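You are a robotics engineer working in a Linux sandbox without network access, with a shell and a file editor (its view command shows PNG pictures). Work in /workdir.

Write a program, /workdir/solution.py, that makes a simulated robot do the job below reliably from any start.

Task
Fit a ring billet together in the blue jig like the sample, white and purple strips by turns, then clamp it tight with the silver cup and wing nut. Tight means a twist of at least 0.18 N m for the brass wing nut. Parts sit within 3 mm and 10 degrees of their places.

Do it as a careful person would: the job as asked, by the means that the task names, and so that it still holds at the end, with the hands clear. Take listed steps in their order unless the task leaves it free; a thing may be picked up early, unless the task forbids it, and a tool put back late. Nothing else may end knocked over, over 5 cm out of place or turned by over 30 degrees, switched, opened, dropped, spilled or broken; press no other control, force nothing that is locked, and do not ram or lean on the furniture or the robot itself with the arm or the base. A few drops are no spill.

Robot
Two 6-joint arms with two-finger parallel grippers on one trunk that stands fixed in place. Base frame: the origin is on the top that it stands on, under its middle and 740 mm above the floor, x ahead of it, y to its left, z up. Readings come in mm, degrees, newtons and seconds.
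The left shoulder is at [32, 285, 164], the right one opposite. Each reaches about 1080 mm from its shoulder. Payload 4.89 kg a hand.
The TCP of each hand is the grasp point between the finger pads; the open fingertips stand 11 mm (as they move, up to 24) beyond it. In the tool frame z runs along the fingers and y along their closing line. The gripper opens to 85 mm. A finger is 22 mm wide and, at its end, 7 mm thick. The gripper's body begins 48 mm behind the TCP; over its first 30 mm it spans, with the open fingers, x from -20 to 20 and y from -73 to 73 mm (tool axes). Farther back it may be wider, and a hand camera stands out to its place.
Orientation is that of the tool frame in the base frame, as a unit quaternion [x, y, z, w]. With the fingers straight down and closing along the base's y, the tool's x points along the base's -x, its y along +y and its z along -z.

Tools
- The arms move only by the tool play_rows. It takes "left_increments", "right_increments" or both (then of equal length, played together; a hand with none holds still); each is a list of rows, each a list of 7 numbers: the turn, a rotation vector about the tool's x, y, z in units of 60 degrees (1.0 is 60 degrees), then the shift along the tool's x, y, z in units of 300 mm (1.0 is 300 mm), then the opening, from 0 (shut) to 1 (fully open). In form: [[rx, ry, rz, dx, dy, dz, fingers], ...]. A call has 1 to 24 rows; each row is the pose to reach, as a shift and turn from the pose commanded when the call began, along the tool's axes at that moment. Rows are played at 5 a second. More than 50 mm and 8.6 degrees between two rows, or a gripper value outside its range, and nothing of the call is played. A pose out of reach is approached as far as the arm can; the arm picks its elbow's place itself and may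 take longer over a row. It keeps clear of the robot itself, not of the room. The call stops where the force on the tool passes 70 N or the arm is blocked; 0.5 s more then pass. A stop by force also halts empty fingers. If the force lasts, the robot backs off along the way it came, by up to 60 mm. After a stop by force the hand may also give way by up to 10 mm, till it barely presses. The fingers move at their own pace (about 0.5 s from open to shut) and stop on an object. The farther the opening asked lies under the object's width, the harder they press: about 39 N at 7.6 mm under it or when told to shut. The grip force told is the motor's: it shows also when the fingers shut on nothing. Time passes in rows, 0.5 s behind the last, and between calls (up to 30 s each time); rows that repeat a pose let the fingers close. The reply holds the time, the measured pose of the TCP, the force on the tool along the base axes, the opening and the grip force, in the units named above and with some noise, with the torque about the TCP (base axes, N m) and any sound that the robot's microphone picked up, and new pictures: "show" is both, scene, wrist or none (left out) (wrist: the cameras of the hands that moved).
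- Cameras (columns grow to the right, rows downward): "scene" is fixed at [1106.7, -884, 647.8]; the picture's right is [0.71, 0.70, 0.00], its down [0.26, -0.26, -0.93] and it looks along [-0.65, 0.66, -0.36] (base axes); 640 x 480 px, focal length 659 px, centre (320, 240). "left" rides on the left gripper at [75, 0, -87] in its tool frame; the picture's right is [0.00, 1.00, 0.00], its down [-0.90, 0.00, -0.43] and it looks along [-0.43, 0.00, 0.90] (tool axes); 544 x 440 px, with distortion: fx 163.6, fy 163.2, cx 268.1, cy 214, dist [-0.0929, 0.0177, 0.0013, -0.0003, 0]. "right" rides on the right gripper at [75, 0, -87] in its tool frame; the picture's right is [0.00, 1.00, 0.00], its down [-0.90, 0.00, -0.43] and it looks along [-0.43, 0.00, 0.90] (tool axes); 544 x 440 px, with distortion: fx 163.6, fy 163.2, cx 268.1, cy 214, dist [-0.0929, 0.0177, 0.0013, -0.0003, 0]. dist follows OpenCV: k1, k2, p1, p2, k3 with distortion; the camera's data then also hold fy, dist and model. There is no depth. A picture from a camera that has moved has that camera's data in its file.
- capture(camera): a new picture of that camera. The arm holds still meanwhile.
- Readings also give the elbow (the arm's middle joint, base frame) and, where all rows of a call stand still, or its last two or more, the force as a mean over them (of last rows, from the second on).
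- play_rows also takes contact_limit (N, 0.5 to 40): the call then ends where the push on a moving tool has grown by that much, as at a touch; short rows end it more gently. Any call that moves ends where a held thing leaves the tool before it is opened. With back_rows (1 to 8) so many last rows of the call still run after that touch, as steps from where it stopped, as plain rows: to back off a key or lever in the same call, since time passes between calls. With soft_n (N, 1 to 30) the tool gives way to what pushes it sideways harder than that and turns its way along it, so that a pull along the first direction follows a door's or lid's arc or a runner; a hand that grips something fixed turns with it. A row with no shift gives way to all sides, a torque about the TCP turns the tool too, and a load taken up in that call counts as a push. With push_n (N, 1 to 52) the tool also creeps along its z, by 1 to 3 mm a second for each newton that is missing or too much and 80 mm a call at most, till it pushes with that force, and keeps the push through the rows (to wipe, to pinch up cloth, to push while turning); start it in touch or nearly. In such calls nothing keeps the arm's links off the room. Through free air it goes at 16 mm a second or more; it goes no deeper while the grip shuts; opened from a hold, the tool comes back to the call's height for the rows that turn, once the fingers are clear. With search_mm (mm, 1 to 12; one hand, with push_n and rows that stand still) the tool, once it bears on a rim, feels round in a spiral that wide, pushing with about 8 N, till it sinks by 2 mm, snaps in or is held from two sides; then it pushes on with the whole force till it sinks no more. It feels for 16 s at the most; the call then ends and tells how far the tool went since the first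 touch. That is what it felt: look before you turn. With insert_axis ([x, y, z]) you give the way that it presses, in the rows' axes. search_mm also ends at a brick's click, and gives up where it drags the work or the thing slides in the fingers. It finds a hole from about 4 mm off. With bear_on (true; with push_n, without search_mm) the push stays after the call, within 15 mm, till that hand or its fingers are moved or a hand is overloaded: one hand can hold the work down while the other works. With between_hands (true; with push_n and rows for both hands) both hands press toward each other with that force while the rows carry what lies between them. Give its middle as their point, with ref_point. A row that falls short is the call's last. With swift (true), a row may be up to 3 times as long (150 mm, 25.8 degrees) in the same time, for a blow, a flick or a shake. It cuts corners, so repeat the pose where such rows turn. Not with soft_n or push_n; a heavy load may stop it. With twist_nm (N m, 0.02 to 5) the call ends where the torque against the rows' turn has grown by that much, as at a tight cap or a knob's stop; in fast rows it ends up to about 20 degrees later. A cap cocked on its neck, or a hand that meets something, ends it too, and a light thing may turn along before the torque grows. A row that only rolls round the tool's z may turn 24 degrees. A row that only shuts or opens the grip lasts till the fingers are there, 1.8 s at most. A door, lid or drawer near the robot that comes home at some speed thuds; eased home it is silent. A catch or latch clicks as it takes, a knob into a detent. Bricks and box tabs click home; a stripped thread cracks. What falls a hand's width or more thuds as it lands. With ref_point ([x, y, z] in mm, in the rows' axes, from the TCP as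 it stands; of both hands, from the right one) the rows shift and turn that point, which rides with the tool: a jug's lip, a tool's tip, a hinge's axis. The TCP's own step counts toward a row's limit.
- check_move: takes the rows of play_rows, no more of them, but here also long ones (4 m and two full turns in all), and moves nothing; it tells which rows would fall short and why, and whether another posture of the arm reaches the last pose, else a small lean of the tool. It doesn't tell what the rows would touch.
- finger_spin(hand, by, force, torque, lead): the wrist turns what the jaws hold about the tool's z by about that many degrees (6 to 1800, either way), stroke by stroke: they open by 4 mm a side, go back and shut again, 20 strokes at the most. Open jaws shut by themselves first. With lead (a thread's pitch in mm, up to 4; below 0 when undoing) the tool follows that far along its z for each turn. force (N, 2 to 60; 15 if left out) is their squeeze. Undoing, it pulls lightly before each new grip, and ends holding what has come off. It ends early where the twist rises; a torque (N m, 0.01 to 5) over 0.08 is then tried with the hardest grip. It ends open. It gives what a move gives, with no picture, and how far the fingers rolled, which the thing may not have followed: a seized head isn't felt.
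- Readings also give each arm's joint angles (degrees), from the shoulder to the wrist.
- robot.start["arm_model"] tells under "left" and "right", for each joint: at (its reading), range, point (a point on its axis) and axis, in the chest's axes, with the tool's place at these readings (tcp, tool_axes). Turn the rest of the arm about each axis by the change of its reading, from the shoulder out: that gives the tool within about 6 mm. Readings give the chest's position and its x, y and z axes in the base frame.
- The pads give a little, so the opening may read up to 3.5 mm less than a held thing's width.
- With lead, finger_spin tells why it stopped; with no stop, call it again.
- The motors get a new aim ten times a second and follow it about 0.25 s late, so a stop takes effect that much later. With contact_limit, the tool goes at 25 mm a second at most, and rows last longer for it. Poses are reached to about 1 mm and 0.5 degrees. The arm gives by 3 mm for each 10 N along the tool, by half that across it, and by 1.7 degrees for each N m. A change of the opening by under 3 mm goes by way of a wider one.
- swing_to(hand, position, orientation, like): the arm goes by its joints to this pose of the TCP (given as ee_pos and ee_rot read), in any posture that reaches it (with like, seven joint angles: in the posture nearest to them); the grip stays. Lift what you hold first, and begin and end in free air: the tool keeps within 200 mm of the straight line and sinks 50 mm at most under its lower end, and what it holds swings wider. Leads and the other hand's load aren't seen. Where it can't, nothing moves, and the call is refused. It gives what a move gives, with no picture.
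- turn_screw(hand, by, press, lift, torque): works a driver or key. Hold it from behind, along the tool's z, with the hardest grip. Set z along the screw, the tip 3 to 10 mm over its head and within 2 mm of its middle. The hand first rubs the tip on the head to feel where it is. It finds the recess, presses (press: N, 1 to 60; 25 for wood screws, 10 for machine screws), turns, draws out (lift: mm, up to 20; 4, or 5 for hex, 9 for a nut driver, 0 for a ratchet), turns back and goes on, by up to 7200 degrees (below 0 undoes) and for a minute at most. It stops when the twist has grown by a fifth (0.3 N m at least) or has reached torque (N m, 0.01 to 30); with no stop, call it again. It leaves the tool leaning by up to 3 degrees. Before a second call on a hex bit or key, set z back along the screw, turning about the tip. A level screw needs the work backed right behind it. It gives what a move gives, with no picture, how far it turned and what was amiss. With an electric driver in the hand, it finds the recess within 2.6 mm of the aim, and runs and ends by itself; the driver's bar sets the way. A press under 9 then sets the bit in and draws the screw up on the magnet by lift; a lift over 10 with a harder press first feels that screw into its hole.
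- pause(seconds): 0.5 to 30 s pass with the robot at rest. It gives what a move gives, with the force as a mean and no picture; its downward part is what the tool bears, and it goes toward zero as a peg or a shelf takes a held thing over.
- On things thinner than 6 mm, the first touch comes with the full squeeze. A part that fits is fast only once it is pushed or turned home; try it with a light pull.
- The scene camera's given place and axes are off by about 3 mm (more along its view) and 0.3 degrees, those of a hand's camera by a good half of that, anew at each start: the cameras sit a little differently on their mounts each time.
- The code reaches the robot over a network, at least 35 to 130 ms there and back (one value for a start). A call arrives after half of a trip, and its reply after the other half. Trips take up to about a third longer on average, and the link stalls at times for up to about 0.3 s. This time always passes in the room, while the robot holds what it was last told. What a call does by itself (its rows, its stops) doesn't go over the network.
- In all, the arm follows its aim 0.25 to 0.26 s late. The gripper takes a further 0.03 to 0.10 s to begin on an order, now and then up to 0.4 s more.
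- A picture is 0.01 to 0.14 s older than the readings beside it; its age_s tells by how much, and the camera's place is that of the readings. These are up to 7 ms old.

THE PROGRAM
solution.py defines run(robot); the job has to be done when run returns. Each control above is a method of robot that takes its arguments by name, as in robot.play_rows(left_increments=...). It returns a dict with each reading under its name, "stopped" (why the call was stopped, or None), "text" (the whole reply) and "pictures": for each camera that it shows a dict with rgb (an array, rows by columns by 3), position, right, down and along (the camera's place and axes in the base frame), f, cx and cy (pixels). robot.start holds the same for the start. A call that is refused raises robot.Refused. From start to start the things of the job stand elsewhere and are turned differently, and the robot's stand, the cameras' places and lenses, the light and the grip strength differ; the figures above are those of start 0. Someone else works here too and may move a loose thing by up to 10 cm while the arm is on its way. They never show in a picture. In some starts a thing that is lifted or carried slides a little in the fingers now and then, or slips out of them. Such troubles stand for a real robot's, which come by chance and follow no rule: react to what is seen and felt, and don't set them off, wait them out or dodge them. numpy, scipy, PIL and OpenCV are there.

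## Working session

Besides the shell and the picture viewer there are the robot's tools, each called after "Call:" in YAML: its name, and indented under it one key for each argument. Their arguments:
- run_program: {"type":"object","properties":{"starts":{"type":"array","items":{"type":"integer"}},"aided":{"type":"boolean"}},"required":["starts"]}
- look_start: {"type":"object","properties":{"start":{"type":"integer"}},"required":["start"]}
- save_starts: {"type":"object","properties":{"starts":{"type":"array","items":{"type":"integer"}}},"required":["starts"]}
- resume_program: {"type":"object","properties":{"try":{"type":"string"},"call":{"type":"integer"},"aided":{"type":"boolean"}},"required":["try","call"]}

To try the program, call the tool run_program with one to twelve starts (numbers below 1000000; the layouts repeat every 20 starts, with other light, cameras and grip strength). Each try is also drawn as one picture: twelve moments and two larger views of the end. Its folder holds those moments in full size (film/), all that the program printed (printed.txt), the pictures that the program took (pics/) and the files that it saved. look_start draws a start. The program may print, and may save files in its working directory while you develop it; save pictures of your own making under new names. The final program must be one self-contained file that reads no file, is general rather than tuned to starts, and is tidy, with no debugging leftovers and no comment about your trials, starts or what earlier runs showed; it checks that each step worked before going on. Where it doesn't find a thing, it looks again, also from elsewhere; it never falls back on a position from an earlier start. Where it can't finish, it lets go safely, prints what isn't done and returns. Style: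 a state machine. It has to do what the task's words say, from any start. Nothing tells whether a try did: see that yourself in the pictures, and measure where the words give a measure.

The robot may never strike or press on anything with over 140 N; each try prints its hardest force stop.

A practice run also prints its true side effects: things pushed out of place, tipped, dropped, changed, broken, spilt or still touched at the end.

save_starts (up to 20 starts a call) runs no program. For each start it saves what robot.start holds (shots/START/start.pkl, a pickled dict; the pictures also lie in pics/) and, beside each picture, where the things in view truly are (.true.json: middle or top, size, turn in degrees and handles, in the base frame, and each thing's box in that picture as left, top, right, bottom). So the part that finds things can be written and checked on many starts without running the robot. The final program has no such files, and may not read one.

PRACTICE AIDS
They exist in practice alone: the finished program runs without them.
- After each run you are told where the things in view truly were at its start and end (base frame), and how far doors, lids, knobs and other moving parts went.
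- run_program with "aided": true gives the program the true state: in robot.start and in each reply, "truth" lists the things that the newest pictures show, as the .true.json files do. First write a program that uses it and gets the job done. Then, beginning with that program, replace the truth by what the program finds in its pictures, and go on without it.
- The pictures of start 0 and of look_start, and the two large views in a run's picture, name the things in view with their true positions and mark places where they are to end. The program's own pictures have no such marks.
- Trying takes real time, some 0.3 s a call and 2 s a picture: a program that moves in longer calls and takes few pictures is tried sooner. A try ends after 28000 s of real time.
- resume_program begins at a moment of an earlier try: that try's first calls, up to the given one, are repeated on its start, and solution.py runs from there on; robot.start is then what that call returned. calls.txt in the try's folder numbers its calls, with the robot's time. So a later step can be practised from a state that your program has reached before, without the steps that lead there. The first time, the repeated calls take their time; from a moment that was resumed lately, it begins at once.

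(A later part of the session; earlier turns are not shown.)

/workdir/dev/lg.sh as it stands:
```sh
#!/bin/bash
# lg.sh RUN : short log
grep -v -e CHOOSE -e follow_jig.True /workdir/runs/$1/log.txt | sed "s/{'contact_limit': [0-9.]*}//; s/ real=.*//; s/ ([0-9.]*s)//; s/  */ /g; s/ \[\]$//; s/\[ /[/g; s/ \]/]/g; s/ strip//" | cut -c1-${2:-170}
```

```bash
cd /workdir; F="grep -v -e ^FIND -e ^SURVEY -e read_rack -e follow_billet -e ^PICK -e ^AIM -e ^INSERT -e ^CHECK -e locate_near"; dev/lg.sh 016_start92 130 | $F | grep -m1 -B7 -A3 'put down'; echo; dev/lg.sh 016_start86 130 | $F | grep -v -E 'locate [a-z ]* 0\.[01]' | sed -n '/core: in place/,/cup: slipped/p' | grep -v find_in_jig | head -62 | cut -c1-120
```

```text
 locate_held 0.42 d=[-0.2 0.2 -0.3] [-0. -0.1 0.5] [282.1 10.7 170.] tilt 0.3 yaw 44.3 | err [0.1 0.7 0.] tilt 0 yaw 45.0
 find_in_jig 0.36 h=16.3 [282.2 9.7 55.3] tilt 0.2 yaw 45.4 | err [0.2 -0.3 0.3] tilt 0 yaw 45.0
## core: in place
 grasp right jig=True w=8/24 at [-0. -5. 79.4] pitch 0 posture [18.1 300.7 166.4 -0. 0. 75.9]
 FAKE SLIDE [3.2 -4.3 7.1]
PUT_DOWN white c62 t=104
 c64 r [283.9, -302.2, 79.5] F [0.2, 0.4, 0.1] Tz -0.01 w 7.6 STOP
## white: put down for a better grasp
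 locate white 0.67 [295.8 -322.6 3.8] tilt 90.0 yaw 31.0 | err [-0.2 0.4 -0.2] tilt 90 yaw -59.0
 grasp right jig=True w=8/24 at [-0. 21.5 66.9] pitch 60 posture [-30.8 285.7 70.9 27. 13.7 -24.9]
 c77 r [311.5, -349.5, 26.2] F [0.1, 0.2, 0.7] Tz -0.02 w 24.5 STOP

## core: in place
 grasp left jig=True w=8/24 at [-5. -0. 79.4] pitch 0 posture [-55.9 533. 166.4 -0. -0. -123.2]
 locate_held 0.40 d=[0.1 -0.1 -0.] [0. 0.2 -0.1] [215.8 106.6 176.7] tilt 0.2 yaw 16.6 | err [-0.2 0.6 -0.3] tilt 0 yaw 
## white: in place
 grasp left jig=True w=8/24 at [5. 0. 79.4] pitch 0 posture [-48.5 450.6 166.4 -0. -0. -134.1]
 FAKE SLIDE [3.7 -2.6 -3.1]
PUT_DOWN purple c125 t=200
 c128 l [232.3, -200.6, 81.2] F [0.0, -0.1, 1.5] Tz 0.03 w 7.6 STOP
## purple: put down for a better grasp
 locate purple 0.54 [232.4 -200.4 37.] tilt 0.0 yaw -16.7 | err [0.4 -0.4 0.] tilt 0 yaw 60.0
 grasp left jig=True w=8/24 at [5. -0. 79.4] pitch 0 posture [-62.2 632.7 157.4 0. -0. -134.5]
 FAKE SLIDE [1.1 2.3 -3.7]
 c144 l [271.6, -18.0, 219.7] F [0.6, -0.9, 0.0] Tz -0.01 w 0.1 {} STOP ['heard: thud', 'stopped in row 9 (left hand): t
## purple: it slipped out of the fingers
 locate purple 0.58 [178.9 -183.6 3.8] tilt 90.0 yaw 118.2 | err [0.9 -0.6 -0.2] tilt 90 yaw -47.0
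 locate purple 0.45 [177.9 -183.2 3.8] tilt 90.0 yaw 117.8 | err [-0.1 -0.2 -0.2] tilt 90 yaw -47.0
 grasp left jig=True w=8/24 at [0. 20.9 63.] pitch 90 posture [-64. 592.9 102.7 0. 0. -88.3]
 locate_held 0.36 d=[-0. 0.1 0.] [-0. 0.1 -0.2] [247. 114.4 178.] tilt 0.3 yaw -74.0 | err [-0. 0.4 0.] tilt 180 yaw 16.
## purple: in place
 grasp left jig=True w=8/24 at [5. 0. 79.4] pitch 0 posture [-54. 429.2 166.4 -0. -0. 52.7]
 FAKE SLIDE [-3.6 1.1 5.5]
PUT_DOWN white c207 t=345
 c210 l [232.7, -200.7, 79.1] F [-0.1, 0.4, 1.5] Tz 0.0 w 7.8 STOP
## white: put down for a better grasp
 locate white 0.56 [200.2 -181.9 4.3] tilt 89.8 yaw -120.4 | err [-0.8 -0.9 0.3] tilt 90 yaw 60.0
 grasp right jig=True w=8/24 at [0.9 -23.3 66.8] pitch 60 posture [10.3 315.1 70.8 28. 13.9 -39.3]
 c224 r [228.5, -195.0, 28.2] F [0.5, 0.2, 1.0] Tz 0.0 w 23.6 STOP
 FAKE SLIDE [2.7 -3.7 -8.1]
 c228 r [285.0, -75.8, 198.1] F [0.0, -0.4, 0.7] Tz -0.01 w 21.1 {} ['heard: thud']
 FORCED DROP at [285. -75.8 198.1]
 lies [([343.0, -210.0, 4.0], 90, -161.0)]
## white: it slipped out of the fingers
 locate white 0.66 [343.7 -210.7 3.8] tilt 90.0 yaw 19.4 | err [0.7 -0.7 -0.2] tilt 90 yaw -161.0
 locate white 0.63 [343.7 -210.2 3.8] tilt 90.0 yaw 19.6 | err [0.7 -0.2 -0.2] tilt 90 yaw -161.0
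 grasp right jig=True w=8/24 at [-0. -21.5 66.9] pitch 60 posture [38.1 400.6 70.9 10.4 -28.3 68.9]
 c264 r [333.4, -181.6, 26.3] F [-0.5, 0.3, 0.4] Tz -0.02 w 24.0 STOP
 FAKE SLIDE [-1.1 2.8 -9.3]
 locate_held 0.43 d=[7.4 0. -10.9] [0. 9.6 0.] [246. 95.6 177.6] tilt 9.6 yaw 45.6 | err [0. -0.4 1.6] tilt 171 yaw -134
 locate_held 0.47 d=[0. 0. 0.] [0. -0. 0.] [241.4 100.4 176.1] tilt 0.1 yaw 45.5 | err [0.4 0.4 1.1] tilt 180 yaw -135.0
## white: in place
 grasp right jig=True w=8/24 at [-5. -0. 79.4] pitch 0 posture [44.2 393.5 166.4 0. -0. 132.6]
 locate_held 0.48 d=[0.3 0.1 -0.1] [-0.1 0.1 0.1] [222.3 119.2 176.9] tilt 0.8 yaw -45.2 | err [0.3 0.2 -0.1] tilt 0 yaw
## purple: in place
 grasp left jig=True w=8/24 at [5. -0. 79.4] pitch 0 posture [-57.2 474. 166.4 -0. -0. -121.6]
 FAKE JIG [234.4 110. 9.]
 locate_held 0.40 d=[-0.1 -0. 0.] [0. -0.2 0.2] [237.4 124.3 175.5] tilt 0.2 yaw 82.7 | err [-0.6 0.3 1.5] tilt 0 yaw 17
 jig_is_there NO
## white: the jig has moved
REVIEW_JIG white c330 t=550
 locate_held 0.47 d=[-0.1 0. 0.] [-0. -0.1 0.2] [235.1 123.3 177.9] tilt 0.3 yaw 74.7 | err [0.1 -0.7 0.9] tilt 0 yaw 16
## white: in place
 grasp left jig=True w=8/24 at [-0. -5. 79.4] pitch 0 posture [-60.7 522.4 166.4 -0. -0. -36.8]
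 FAKE SLIDE [-3.2 -2.7 4.3]
PUT_DOWN purple c365 t=600
 c368 l [226.8, -29.3, 110.4] F [-0.7, 0.1, -0.2] Tz 0.05 w 7.8 STOP
## purple: put down for a better grasp
 locate purple 0.27 [226.6 -2.9 42.2] tilt 71.0 yaw 0.9 | err [0.6 -20.9 7.2] tilt 112 yaw -90.0
 grasp left jig=True w=8/24 at [0. 12.5 74.7] pitch 30 posture [-63.1 620. 85. 37.4 18.2 -19.]
## purple: the grasp missed
 locate purple 0.43 [227.3 15.4 34.8] tilt 90.0 yaw 1.4 | err [0.3 -0.6 -0.2] tilt 90 yaw -90.0
 locate purple 0.38 [226.5 15.9 34.8] tilt 90.0 yaw -178.0 | err [-0.5 -0.1 -0.2] tilt 90 yaw -90.0
 grasp left jig=True w=8/24 at [0. -19.8 74.6] pitch 45 posture [-62.1 622.8 61.7 42. 18. -18.9]
```

```bash
cd /workdir; dev/lg.sh 016_start86 150 | grep -v -e ^FIND -e read_rack -e locate_near | grep -v -E 'locate [a-z ]* 0\.[01]' | sed -n '/261.0, 257/,$p' | head -44
```

```text
 lies [([261.0, 257.0, 19.0], 0, -118.0)]
## wing nut: it slipped out of the fingers
SURVEY wing nut c584 t=954
 find_in_jig 0.00 h=97.5 [232. 110.1 116.5] tilt 0.0 yaw 158.3 | err [-29. -146.9 97.5] tilt 0 yaw -118.0
 locate wing nut 0.38 [261.5 257.2 19.] tilt 0.0 yaw 62.4 | err [0.5 0.2 -0.] tilt 0 yaw -118.0
 locate wing nut 0.40 [261.1 256.9 19.] tilt 0.0 yaw 62.4 | err [0.1 -0.1 0.] tilt 0 yaw -118.0
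PICK wing nut c613 t=1002
 grasp right jig=True w=16/32 at [-0. 0. 26.8] pitch 0 posture [62.6 693.5 113.8 0. 0. -0.2]
## wing nut: it slipped out of the fingers
SURVEY wing nut c623 t=1021
 c624 r [260.5, 257.1, 66.5] F [-0.8, 0.0, -0.5] Tz 0.02 w 0.1 {} STOP ['stopped in row 1 (right hand): the held thing left the tool; the commanded po
## wing nut: a move failed (stopped in row 1 (right hand): the held thing left the tool; the commanded pose is now the measured one)
SURVEY wing nut c624 t=1022
 find_in_jig 0.00 h=98.5 [232.3 109.9 117.5] tilt 0.0 yaw 51.8 | err [-22.7 -149.1 98.5] tilt 0 yaw -118.0
 locate wing nut 0.36 [255.5 259.7 19.] tilt 0.0 yaw 62.8 | err [0.5 0.7 -0.] tilt 0 yaw -118.0
 locate wing nut 0.37 [255. 259.1 19.] tilt 0.0 yaw 62.7 | err [-0. 0.1 0.] tilt 0 yaw -118.0
PICK wing nut c653 t=1071
 grasp right jig=True w=16/32 at [-0. 0. 26.8] pitch 0 posture [63.1 694. 113.8 0. 0. -0.5]
## wing nut: it slipped out of the fingers
SURVEY wing nut c662 t=1088
 c663 r [256.1, 260.6, 69.0] F [-1.1, 0.0, 2.0] Tz -0.02 w 0.1 {} STOP ['stopped in row 1 (right hand): the held thing left the tool; the commanded po
## wing nut: a move failed (stopped in row 1 (right hand): the held thing left the tool; the commanded pose is now the measured one)
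SURVEY wing nut c663 t=1088
 find_in_jig 0.00 h=98.8 [232. 109.9 117.8] tilt 0.0 yaw 52.5 | err [-17. -151.1 98.8] tilt 0 yaw -115.0
 locate wing nut 0.37 [248.9 261.4 19.] tilt 0.0 yaw 65.2 | err [-0.1 0.4 -0.] tilt 0 yaw -115.0
 locate wing nut 0.37 [248.7 261.3 19.] tilt 0.0 yaw 65.5 | err [-0.3 0.3 0.] tilt 0 yaw -115.0
PICK wing nut c692 t=1137
 grasp right jig=True w=16/23 at [-0. -0. 31.3] pitch 0 posture [63.7 694.3 118.3 0. -0. 1.8]
 FAKE SLIDE [-1.5 4.9 -3.6]
AIM wing nut c701 t=1155
 locate_held 0.25 d=[2.2 0. -4.5] [0. 7. 0.] [233. 110.4 153.8] tilt 6.9 yaw -156.9 | err [-1. -0.6 -0.2] tilt 3 yaw 23.0
INSERT wing nut c704 t=1160
 c708 r [234.7, 111.4, 148.8] F [0.8, -0.1, 0.1] Tz 0.01 w 16.6 STOP
START_NUT wing nut c711 t=1169
 c712 r [230.4, 109.2, 144.3] F [0.3, 3.0, 5.2] Tz 0.02 w 16.6 {'push_n': 4, 'twist_nm': 0.25}
CHECK wing nut c714 t=1177
 find_in_jig 0.41 h=105.0 [231.9 109.8 124.] tilt 0.0 yaw 19.5 | err [-0.1 -0.2 1.] tilt 0 yaw -160.0
WITHDRAW wing nut c719 t=1180
## Not done: a wing nut is not in place; the wing nut is not tight
```

```bash
cd /workdir && cat mk.sh && wc -l src/*.py && cat src/a_head.py src/b_shape.py src/c_things.py
```

```text
#!/bin/bash
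# mk.sh [dev [extra.py]] : build solution.py
cd /workdir; cat src/*.py > solution.py
[ "$1" = dev ] && cat dev/hook.py $2 >> solution.py
python3 -m py_compile solution.py && wc -l solution.py; rm -rf __pycache__
   99 src/a_head.py
  112 src/b_shape.py
  191 src/c_things.py
  370 src/d_see.py
  163 src/e_bench.py
  135 src/f_arm.py
  202 src/g_plan.py
  445 src/h_job.py
 1717 total
"""Fit a ring billet together in its jig and clamp it with the cup and the wing nut.

Every part is found by fitting a model of its edges to camera pictures.  Lengths are in mm, angles
in degrees, and a pose is a 4 x 4 matrix in the base frame unless its name says otherwise.
"""
from copy import copy
from dataclasses import dataclass, replace
from enum import Enum, auto
from functools import cached_property, lru_cache
from itertools import product
from typing import Callable

import cv2
import numpy as np
from scipy import ndimage
from scipy.spatial import ConvexHull
from scipy.spatial.transform import Rotation

X, Y, Z = np.eye(3)
HANDS = ("left", "right")
SURE = 0.2     # the likeness from which a thing counts as seen
LIKELY = 0.11  # that likeness where the thing is expected


# ---------------------------------------------------------------------------------------------
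# Poses
# ---------------------------------------------------------------------------------------------

def pose_of(position=(0, 0, 0), axes=np.eye(3)):
    pose = np.eye(4)
    pose[:3, :3], pose[:3, 3] = axes, position
    return pose


def shift(x=0.0, y=0.0, z=0.0):
    return pose_of((x, y, z))


def turn(axis, angle=1.0):
    return pose_of(axes=cv2.Rodrigues(np.radians(np.asarray(axis, float) * angle))[0])


def inverse(pose):
    return pose_of(-pose[:3, :3].T @ pose[:3, 3], pose[:3, :3].T)


def apply(pose, points):
    return np.asarray(points, float) @ pose[:3, :3].T + pose[:3, 3]


def nudge(pose, step):
    """The pose shifted by step[:3] and turned by step[3:], both along its own axes."""
    return pose @ pose_of(step[:3]) @ turn(step[3:])


def turn_of(pose):
    return Rotation.from_matrix(pose[:3, :3]).as_rotvec(degrees=True)


def unit(vectors):
    return vectors / (np.linalg.norm(vectors, axis=-1, keepdims=True) + 1e-12)


def angle_between(a, b):
    return float(np.degrees(np.arccos(np.clip(unit(a) @ unit(b), -1, 1))))


def tilt_of(pose):
    return angle_between(pose[:3, 2], Z)


def heading(vector):
    return float(np.degrees(np.arctan2(vector[1], vector[0])))


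def wrap(angle, period=360.0):
    return (angle + period / 2) % period - period / 2


def distance(a, b):
    return float(np.linalg.norm(a[:3, 3] - b[:3, 3]))


def turn_between(a, b):
    return float(np.linalg.norm(turn_of(inverse(a) @ b)))


def about(pivot, angle):
    """The motion that turns things round the pivot's z."""
    return pivot @ turn(Z, angle) @ inverse(pivot)


def line(start, end, step, turn_step=8.0):
    """Evenly spaced poses on the straight way from start (left out) to end."""
    way = inverse(start) @ end
    count = int(np.ceil(max(distance(start, end) / step, turn_between(start, end) / turn_step, 1)))
    return [nudge(start, np.r_[way[:3, 3], turn_of(way)] * (i + 1) / count) for i in range(count)]


# ---------------------------------------------------------------------------------------------
# Shapes
# ---------------------------------------------------------------------------------------------

def box(xs, ys, zs):
    return np.array(list(product(xs, ys, zs)), float)


def circle(radius, z, sides=32):
    angles = np.arange(sides) * 2 * np.pi / sides
    return np.c_[radius * np.cos(angles), radius * np.sin(angles), np.full(sides, z)]


def lathe(*profile, sides=32):
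    return np.vstack([circle(radius, z, sides) for radius, z in profile])


class Shape:
    """A union of convex solids, with rings (radius, z, facing) marked on its end faces."""

    def __init__(self, solids, rings=(), spacing=1.5):
        self.solids, self.rings, self.spacing = solids, rings, spacing
        self.hulls = [ConvexHull(corners) for corners in solids]
        planes = [np.unique(hull.equations.round(6), axis=0) for hull in self.hulls]
        self.planes = np.vstack(planes)
        self.firsts = np.cumsum([0] + [len(p) for p in planes[:-1]])
        self.corners = np.vstack(solids)
        self.middle = (self.corners.min(0) + self.corners.max(0)) / 2
        self.radius = np.linalg.norm(self.corners - self.middle, axis=1).max()

    @cached_property
    def edges(self):
        """Points along all edges, with their direction and the normals of the two faces there."""
        lines = []
        for hull in self.hulls:
            for face, k in product(range(len(hull.simplices)), range(3)):
                other = hull.neighbors[face, k]
                one, two = hull.equations[[face, other], :3]
                if other > face and one @ two < 0.9999:
                    lines.append((*hull.points[np.delete(hull.simplices[face], k)], one, two))
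        for radius, z, facing in self.rings:
            rim = circle(radius, z, max(16, int(2 * np.pi * radius / self.spacing)))
            lines += [(a, b, facing * Z, 0 * Z) for a, b in zip(rim, np.roll(rim, 1, 0))]
        samples = []
        for a, b, one, two in lines:
            count = max(1, round(np.linalg.norm(b - a) / self.spacing))
            samples += [(a + (b - a) * (i + 0.5) / count, unit(b - a), one, two) for i in range(count)]
        points, along, one, two = np.array(samples).transpose(1, 0, 2)
        exposed = self.gap(points + 0.2 * unit(one + two)) > 0.03
        return points[exposed], along[exposed], one[exposed], two[exposed]

    @cached_property
    def inside(self):
        """Some points spread through the shape."""
        points = np.random.default_rng(0).uniform(self.corners.min(0), self.corners.max(0), (1500, 3))
        return points[self.gap(points) < -0.3][:200]

    def gap(self, points):
        """A lower bound of the points' distance from the shape; negative inside."""
        heights = points @ self.planes[:, :3].T + self.planes[:, 3]
        return np.maximum.reduceat(heights, self.firsts, axis=1).min(1)

    def hides(self, points, eye, grow=-0.1):
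        """Whether the shape lies between each point and the eye."""
        heights = points @ self.planes[:, :3].T + self.planes[:, 3] - grow
        slopes = (eye - points) @ self.planes[:, :3].T + 1e-9
        cuts = -heights / slopes
        enter = np.maximum.reduceat(np.where(slopes < 0, cuts, 0), self.firsts, axis=1)
        leave = np.minimum.reduceat(np.where(slopes > 0, cuts, 1), self.firsts, axis=1)
        return (np.maximum(enter, 0) < np.minimum(leave, 1)).any(1)

    def outline(self, eye):
        """Points and directions of the edges seen from the eye: silhouettes and sharp creases."""
        points, along, one, two = self.edges
        sight = eye - points
        front_one, front_two = (one * sight).sum(1) > 0, (two * sight).sum(1) > 0
        drawn = (front_one != front_two) | (front_one & ((one * two).sum(1) < 0.5))
        points, along = points[drawn], along[drawn]
        seen = ~self.hides(points, eye)
        return points[seen], along[seen]

    def bottom(self, pose):
        return float(apply(pose, self.corners)[:, 2].min())


def clearance(shape, pose, bodies, enough=10.0):
    """The gap between the shape and the bench or the nearest of the bodies, each a (shape, pose)."""
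    corners = apply(pose, shape.corners)
    low, high = corners.min(0) - enough, corners.max(0) + enough
    gap = min(corners[:, 2].min(), enough)
    for body, place in bodies:
        points = apply(place, body.edges[0])
        if gap < -enough or (points.min(0) > high).any() or (points.max(0) < low).any():
            continue
        points = points[((points > low) & (points < high)).all(1)]
        gap = min(gap, body.gap(apply(inverse(place), corners)).min(),
                  shape.gap(apply(inverse(pose), points[::len(points) // 400 + 1])).min(initial=enough))
    return gap


def overlap(shape, pose, bodies):
    """The share of the shape that lies inside the bench or the bodies."""
    points = apply(pose, shape.inside)
    gaps = [points[:, 2]] + [body.gap(apply(inverse(place), points)) for body, place in bodies]
    return np.mean(np.min(gaps, axis=0) < -0.5)


def within(points, span, margin=0.0):
    lows, highs = np.transpose(span)
    return ((points[..., :2] > lows - margin) & (points[..., :2] < highs + margin)).all(-1)


# ---------------------------------------------------------------------------------------------
# The things of the job.  A part's origin is the middle of its foot, and its z is its axis.
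# ---------------------------------------------------------------------------------------------

# In the board's frame:
BOARD_TOP, RACK_TOP = 9.0, 31.0
BOARD_SPAN, RACK_SPAN = ((-85, 85), (-240, 240)), ((-52, 42), (-228, -92))
BENCH_SPAN = ((-330, 212), (-560, 520))
ROOM_CORNER = (-582, -680)  # the wall behind the bench and the shelf to its right
RACK_HOLES = list(product((22, -32), (-115, -160, -205)))
SAMPLE_PLACE = (-50, 200, BOARD_TOP)

# Above the jig's foot:
DISC_TOP, COLLAR_TOP, CORE_TOP, CUP_SEAT, NUT_SEAT, STUD_TOP = 16.0, 46.0, 76.0, 82.0, 97.0, 110.0

DISC_RADIUS, SLOT_RADIUS, CORE_LENGTH, STRIP_LENGTH, THREAD_PITCH = 58.0, 14.4, 60.0, 74.0, 1.25

WING = np.array([(r, y, z) for r, z in ((7, 3.8), (19.5, 9.2), (20.7, 18), (19, 20), (13, 20), (7, 11.5))
                 for y in (-1.7, 1.7)])
TOOTH = np.array([(x, side * y, z) for x, y in ((10.1, 0.9), (17.3, 5.0), (17.9, 1.7))
                  for side in (-1, 1) for z in (0.4, CORE_LENGTH - 0.4)])

BOARD = Shape([box(*BOARD_SPAN, (0, BOARD_TOP)), box(*RACK_SPAN, (BOARD_TOP, RACK_TOP))], spacing=5)
MAST = Shape([lathe((54, 0), (54, 85), sides=12), box((-115, 80), (-28, 28), (80, 110)),
              np.vstack([box((x - 20, x + 20), (-20, 20), [z]) for x, z in ((-10, 100), (-120, 600))])], spacing=10)
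SAMPLE = Shape([lathe((19, 0), (19, STRIP_LENGTH), sides=16)], spacing=5)
JIG = Shape([lathe((56.5, 0), (DISC_RADIUS, 1.5), (DISC_RADIUS, DISC_TOP - 1.5), (56.5, DISC_TOP), sides=64),
             lathe((24, DISC_TOP), (24, COLLAR_TOP), sides=40),
             lathe((5, DISC_TOP), (5, CORE_TOP), sides=16),
             lathe((3.9, CORE_TOP), (3.9, STUD_TOP - 0.8), (3.1, STUD_TOP), sides=16)], spacing=3)
DISC = Shape([lathe((DISC_RADIUS, 0), (DISC_RADIUS, DISC_TOP), sides=24)], spacing=5)
POST = Shape([lathe((radius, DISC_TOP), (radius, top), sides=16)
              for radius, top in ((24.2, COLLAR_TOP), (4.1, STUD_TOP))], spacing=5)
CORE = Shape([lathe((10.3, 0), (10.3, CORE_LENGTH), sides=36)]
             + [apply(turn(Z, angle), TOOTH) for angle in range(30, 360, 60)],
             rings=[(5.8, 0, -1), (5.8, CORE_LENGTH, 1)], spacing=2)
STRIP = Shape([box((-3.8, 3.8), (-3.8, 3.8), (0, STRIP_LENGTH))])
STRIP_HEAD = Shape([box((-3.8, 3.8), (-3.8, 3.8), (STRIP_LENGTH - 2, STRIP_LENGTH))], spacing=0.5)
CUP = Shape([lathe((23.8, 0), (23.8, 14), (22.8, 15), sides=48)],
            rings=[(4.6, 15, 1), (22.8, 15, 1), (19.5, 0, -1)])
NUT = Shape([lathe((8, 0), (8, 12)), WING, WING * (-1, 1, 1)], rings=[(4.3, 0, -1), (4.3, 12, 1)])


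def ramp(values, zero, one):
    return np.clip((values - zero) / (one - zero), 0, 1)


# A tint tells from 0 to 1 how well each pixel of a view suits a material.
def blue(view):
    return ramp(view.cool - view.red, 0.45, 0.62)


def pale_wood(view):
    return ramp(view.red, 0.02, -0.1) * ramp(view.cool, 0.3, 0.2) * ramp(view.light, -0.1, 0.15)


def black(view):
    sheen = ramp(view.light, 0.2, -0.2) * ramp(view.cool - view.red, 0.2, 0.4)
    return view.odd * np.maximum(ramp(view.light, -0.6, -1.0), sheen)


def silver(view):
    return view.odd * ramp(view.cool, 0.06, 0.2) * ramp(view.red, -0.02, -0.12) * ramp(view.light, -1.0, -0.6)


def brass(view):
    glint = ramp(view.red, -0.03, -0.12) * ramp(view.cool - 0.2 * view.light, 0.2, 0.1)
    return view.odd * np.maximum(ramp(view.cool, 0.03, -0.1), glint) * ramp(view.light, -1.5, -1.0)


def purple(view):
    return view.odd * ramp(view.cool + view.red, 0.18, 0.34) * ramp(view.red, -0.14, -0.04)


def white(view):
    pale = ramp(view.red + 0.3 * np.minimum(view.light, 0), 0.06, -0.02)  # shaded sides look warmer
    return view.odd * pale * ramp(view.cool, 0.3, 0.2) * ramp(view.light, -1.3, -0.9)


def spun(lies, period, step):
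    return [turn(Z, angle) @ lie for lie in lies for angle in range(0, period, step)]


def across(radius, z, step):
    """Pairs of opposite points round a part's axis."""
    return [apply(spin, [(0, -radius, z), (0, radius, z)]) for spin in spun(UPRIGHT, 180, step)]


@dataclass(eq=False)
class Kind:
    name: str
    shape: Shape
    tint: Callable
    rests: list    # the ways in which it can lie
    pinches: list  # pairs of points at which the pads can hold it to fit it
    lays: list     # groups of ways in which it can be put down for a new grasp, the most useful first
    ends: list     # the turns end for end that leave it as it was
    entry: float   # its foot's height over the jig's foot where it meets the work
    caught: float  # that height from which it can no longer fall off
    seat: float    # that height once it is home
    fall: float    # how far it may be left to slide home by itself

    def lays_from(self, pose):
        """Its lays, and last of all the way that it lies at this pose."""
        return [*self.lays, [pose_of(axes=pose[:3, :3])]]

    def by_head(self):
        """This kind, cut down to what tells it apart where it stands in the rack or in the jig."""
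        if self.shape is not STRIP:
            return self
        return replace(self, shape=STRIP_HEAD, tint=pale_wood if self.tint is white else self.tint)


def tipped(tilts, step):
    return [turn(X, tilt) @ spin for tilt in tilts for spin in spun(UPRIGHT, 360, step)]


def strip_kind(name, tint):
    return Kind(name, STRIP, tint,
                rests=(spun(UPRIGHT, 90, 15) + spun([turn(X, 90)], 180, 4)
                       + spun([turn(X, tilt) for tilt in (82, 73, 62, 48, 30, 15)], 360, 6)),
                pinches=across(3.8, STRIP_LENGTH - 11, 90), lays=[UPRIGHT, tipped([90], 90)],
                ends=UPRIGHT + [shift(z=STRIP_LENGTH) @ turn(X, 180)],
                entry=CORE_TOP, caught=COLLAR_TOP - 2, seat=DISC_TOP, fall=28)


UPRIGHT = [np.eye(4)]
WHITE_STRIP, PURPLE_STRIP = strip_kind("white strip", white), strip_kind("purple strip", purple)
BLACK_CORE = Kind("core", CORE, black,
                  rests=spun(UPRIGHT, 60, 10) + spun([turn(Y, 90)], 180, 6) + spun([turn(Y, 76), turn(Y, 55)], 360, 12),
                  pinches=across(17.5, CORE_LENGTH - 14, 30), lays=[UPRIGHT, tipped([90], 30)],
                  ends=UPRIGHT + [shift(z=CORE_LENGTH) @ turn(X, 180)],
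                  entry=STUD_TOP, caught=CORE_TOP - 5, seat=DISC_TOP, fall=14)
SILVER_CUP = Kind("cup", CUP, silver,
                  rests=(UPRIGHT + [turn(X, 180)] + spun([turn(X, tilt) for tilt in (20, 40, 140, 160)], 360, 30)
                         + spun([turn(X, tilt) for tilt in (70, 90, 110)], 360, 12)),
                  pinches=across(23.8, 11.5, 15), lays=[UPRIGHT + tipped([30, 52], 15), tipped([90], 15), [turn(X, 180)]],
                  ends=UPRIGHT, entry=STUD_TOP - 8, caught=CUP_SEAT + 11, seat=CUP_SEAT, fall=4)
WING_NUT = Kind("wing nut", NUT, brass,
                rests=(spun(UPRIGHT, 180, 10) + spun([turn(axis, 17) for axis in (X, Y, X + Y, X - Y)], 360, 12)
                       + spun([turn(X, 128)] + [turn(X, 90) @ turn(Z, roll) for roll in (-18, 18)], 360, 10)),
                pinches=across(8, 10.5, 180), lays=[UPRIGHT + tipped([12, 22], 45), tipped([90], 180)],
                ends=UPRIGHT, entry=STUD_TOP, caught=STUD_TOP + 1, seat=STUD_TOP - 5, fall=1)


@dataclass(eq=False)
class Part:
    kind: Kind
    pose: np.ndarray = None     # None while its place is unknown
    racked: bool = False
    fitted: bool = False
    strayed: bool = False       # whether it left the fingers unbidden
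    leads: tuple = ()           # further poses at which it may be
    setbacks: int = 0

    def forget(self, strayed=False):
        self.pose, self.racked, self.fitted, self.strayed = None, False, False, self.strayed or strayed


def fingertip(opening):
    """How far the fingertips stand beyond the TCP; they swing on links 57 mm long."""
    return float(np.sqrt(57.15 ** 2 - (opening / 2 - 5.6) ** 2) - 32.75)


def finger_solids(opening, margin=0.0):
    """The pads, the fingers' backs, their linkages and the palm, in the tool frame."""
    half, tip = opening / 2, fingertip(opening)
    pad = np.vstack([box((-x, x), (half, half + 7 + margin), [tip - back])
                     for x, back in ((7, 0), (9.8, 1.2), (11, 4), (11, 38))])
    back = box((-7.5, 7.5), (half + 6, half + 13 + margin), (tip - 38, tip - 7 + margin))
    linkage = np.vstack([box((-14, 14), (half, half + 18), [tip - 38]),
                         box((-19, 19), (half + 1, half + 32), [tip - 47]),
                         box((-20, 20), (5, 70), [-80]),
                         box((-15, 15), [66 + half / 5], [-55])]) + (0, margin, 2 * margin)
    return ([solid * (1, side, 1) for solid in (pad, back, linkage) for side in (-1, 1)]
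            + [np.vstack([box((-20, 20), (-20, 20), [-48]), box((-20, 20), (-42, 42), (-78, -100))])])


@lru_cache(maxsize=None)
def finger_shape(opening):
    return Shape(finger_solids(opening))


@lru_cache(maxsize=None)
def hand_shape(*openings):
    """The room that the hand needs at these openings, with its camera and its wrist."""
    return Shape([solid for opening in openings for solid in finger_solids(opening, margin=1.2)]
                 + [box((0, 104), (-22, 22), (-129, -78)), box((-62, 0), (-28, 28), (-125, -79)),
                    lathe((44, -92), (44, -290), sides=12)])
```

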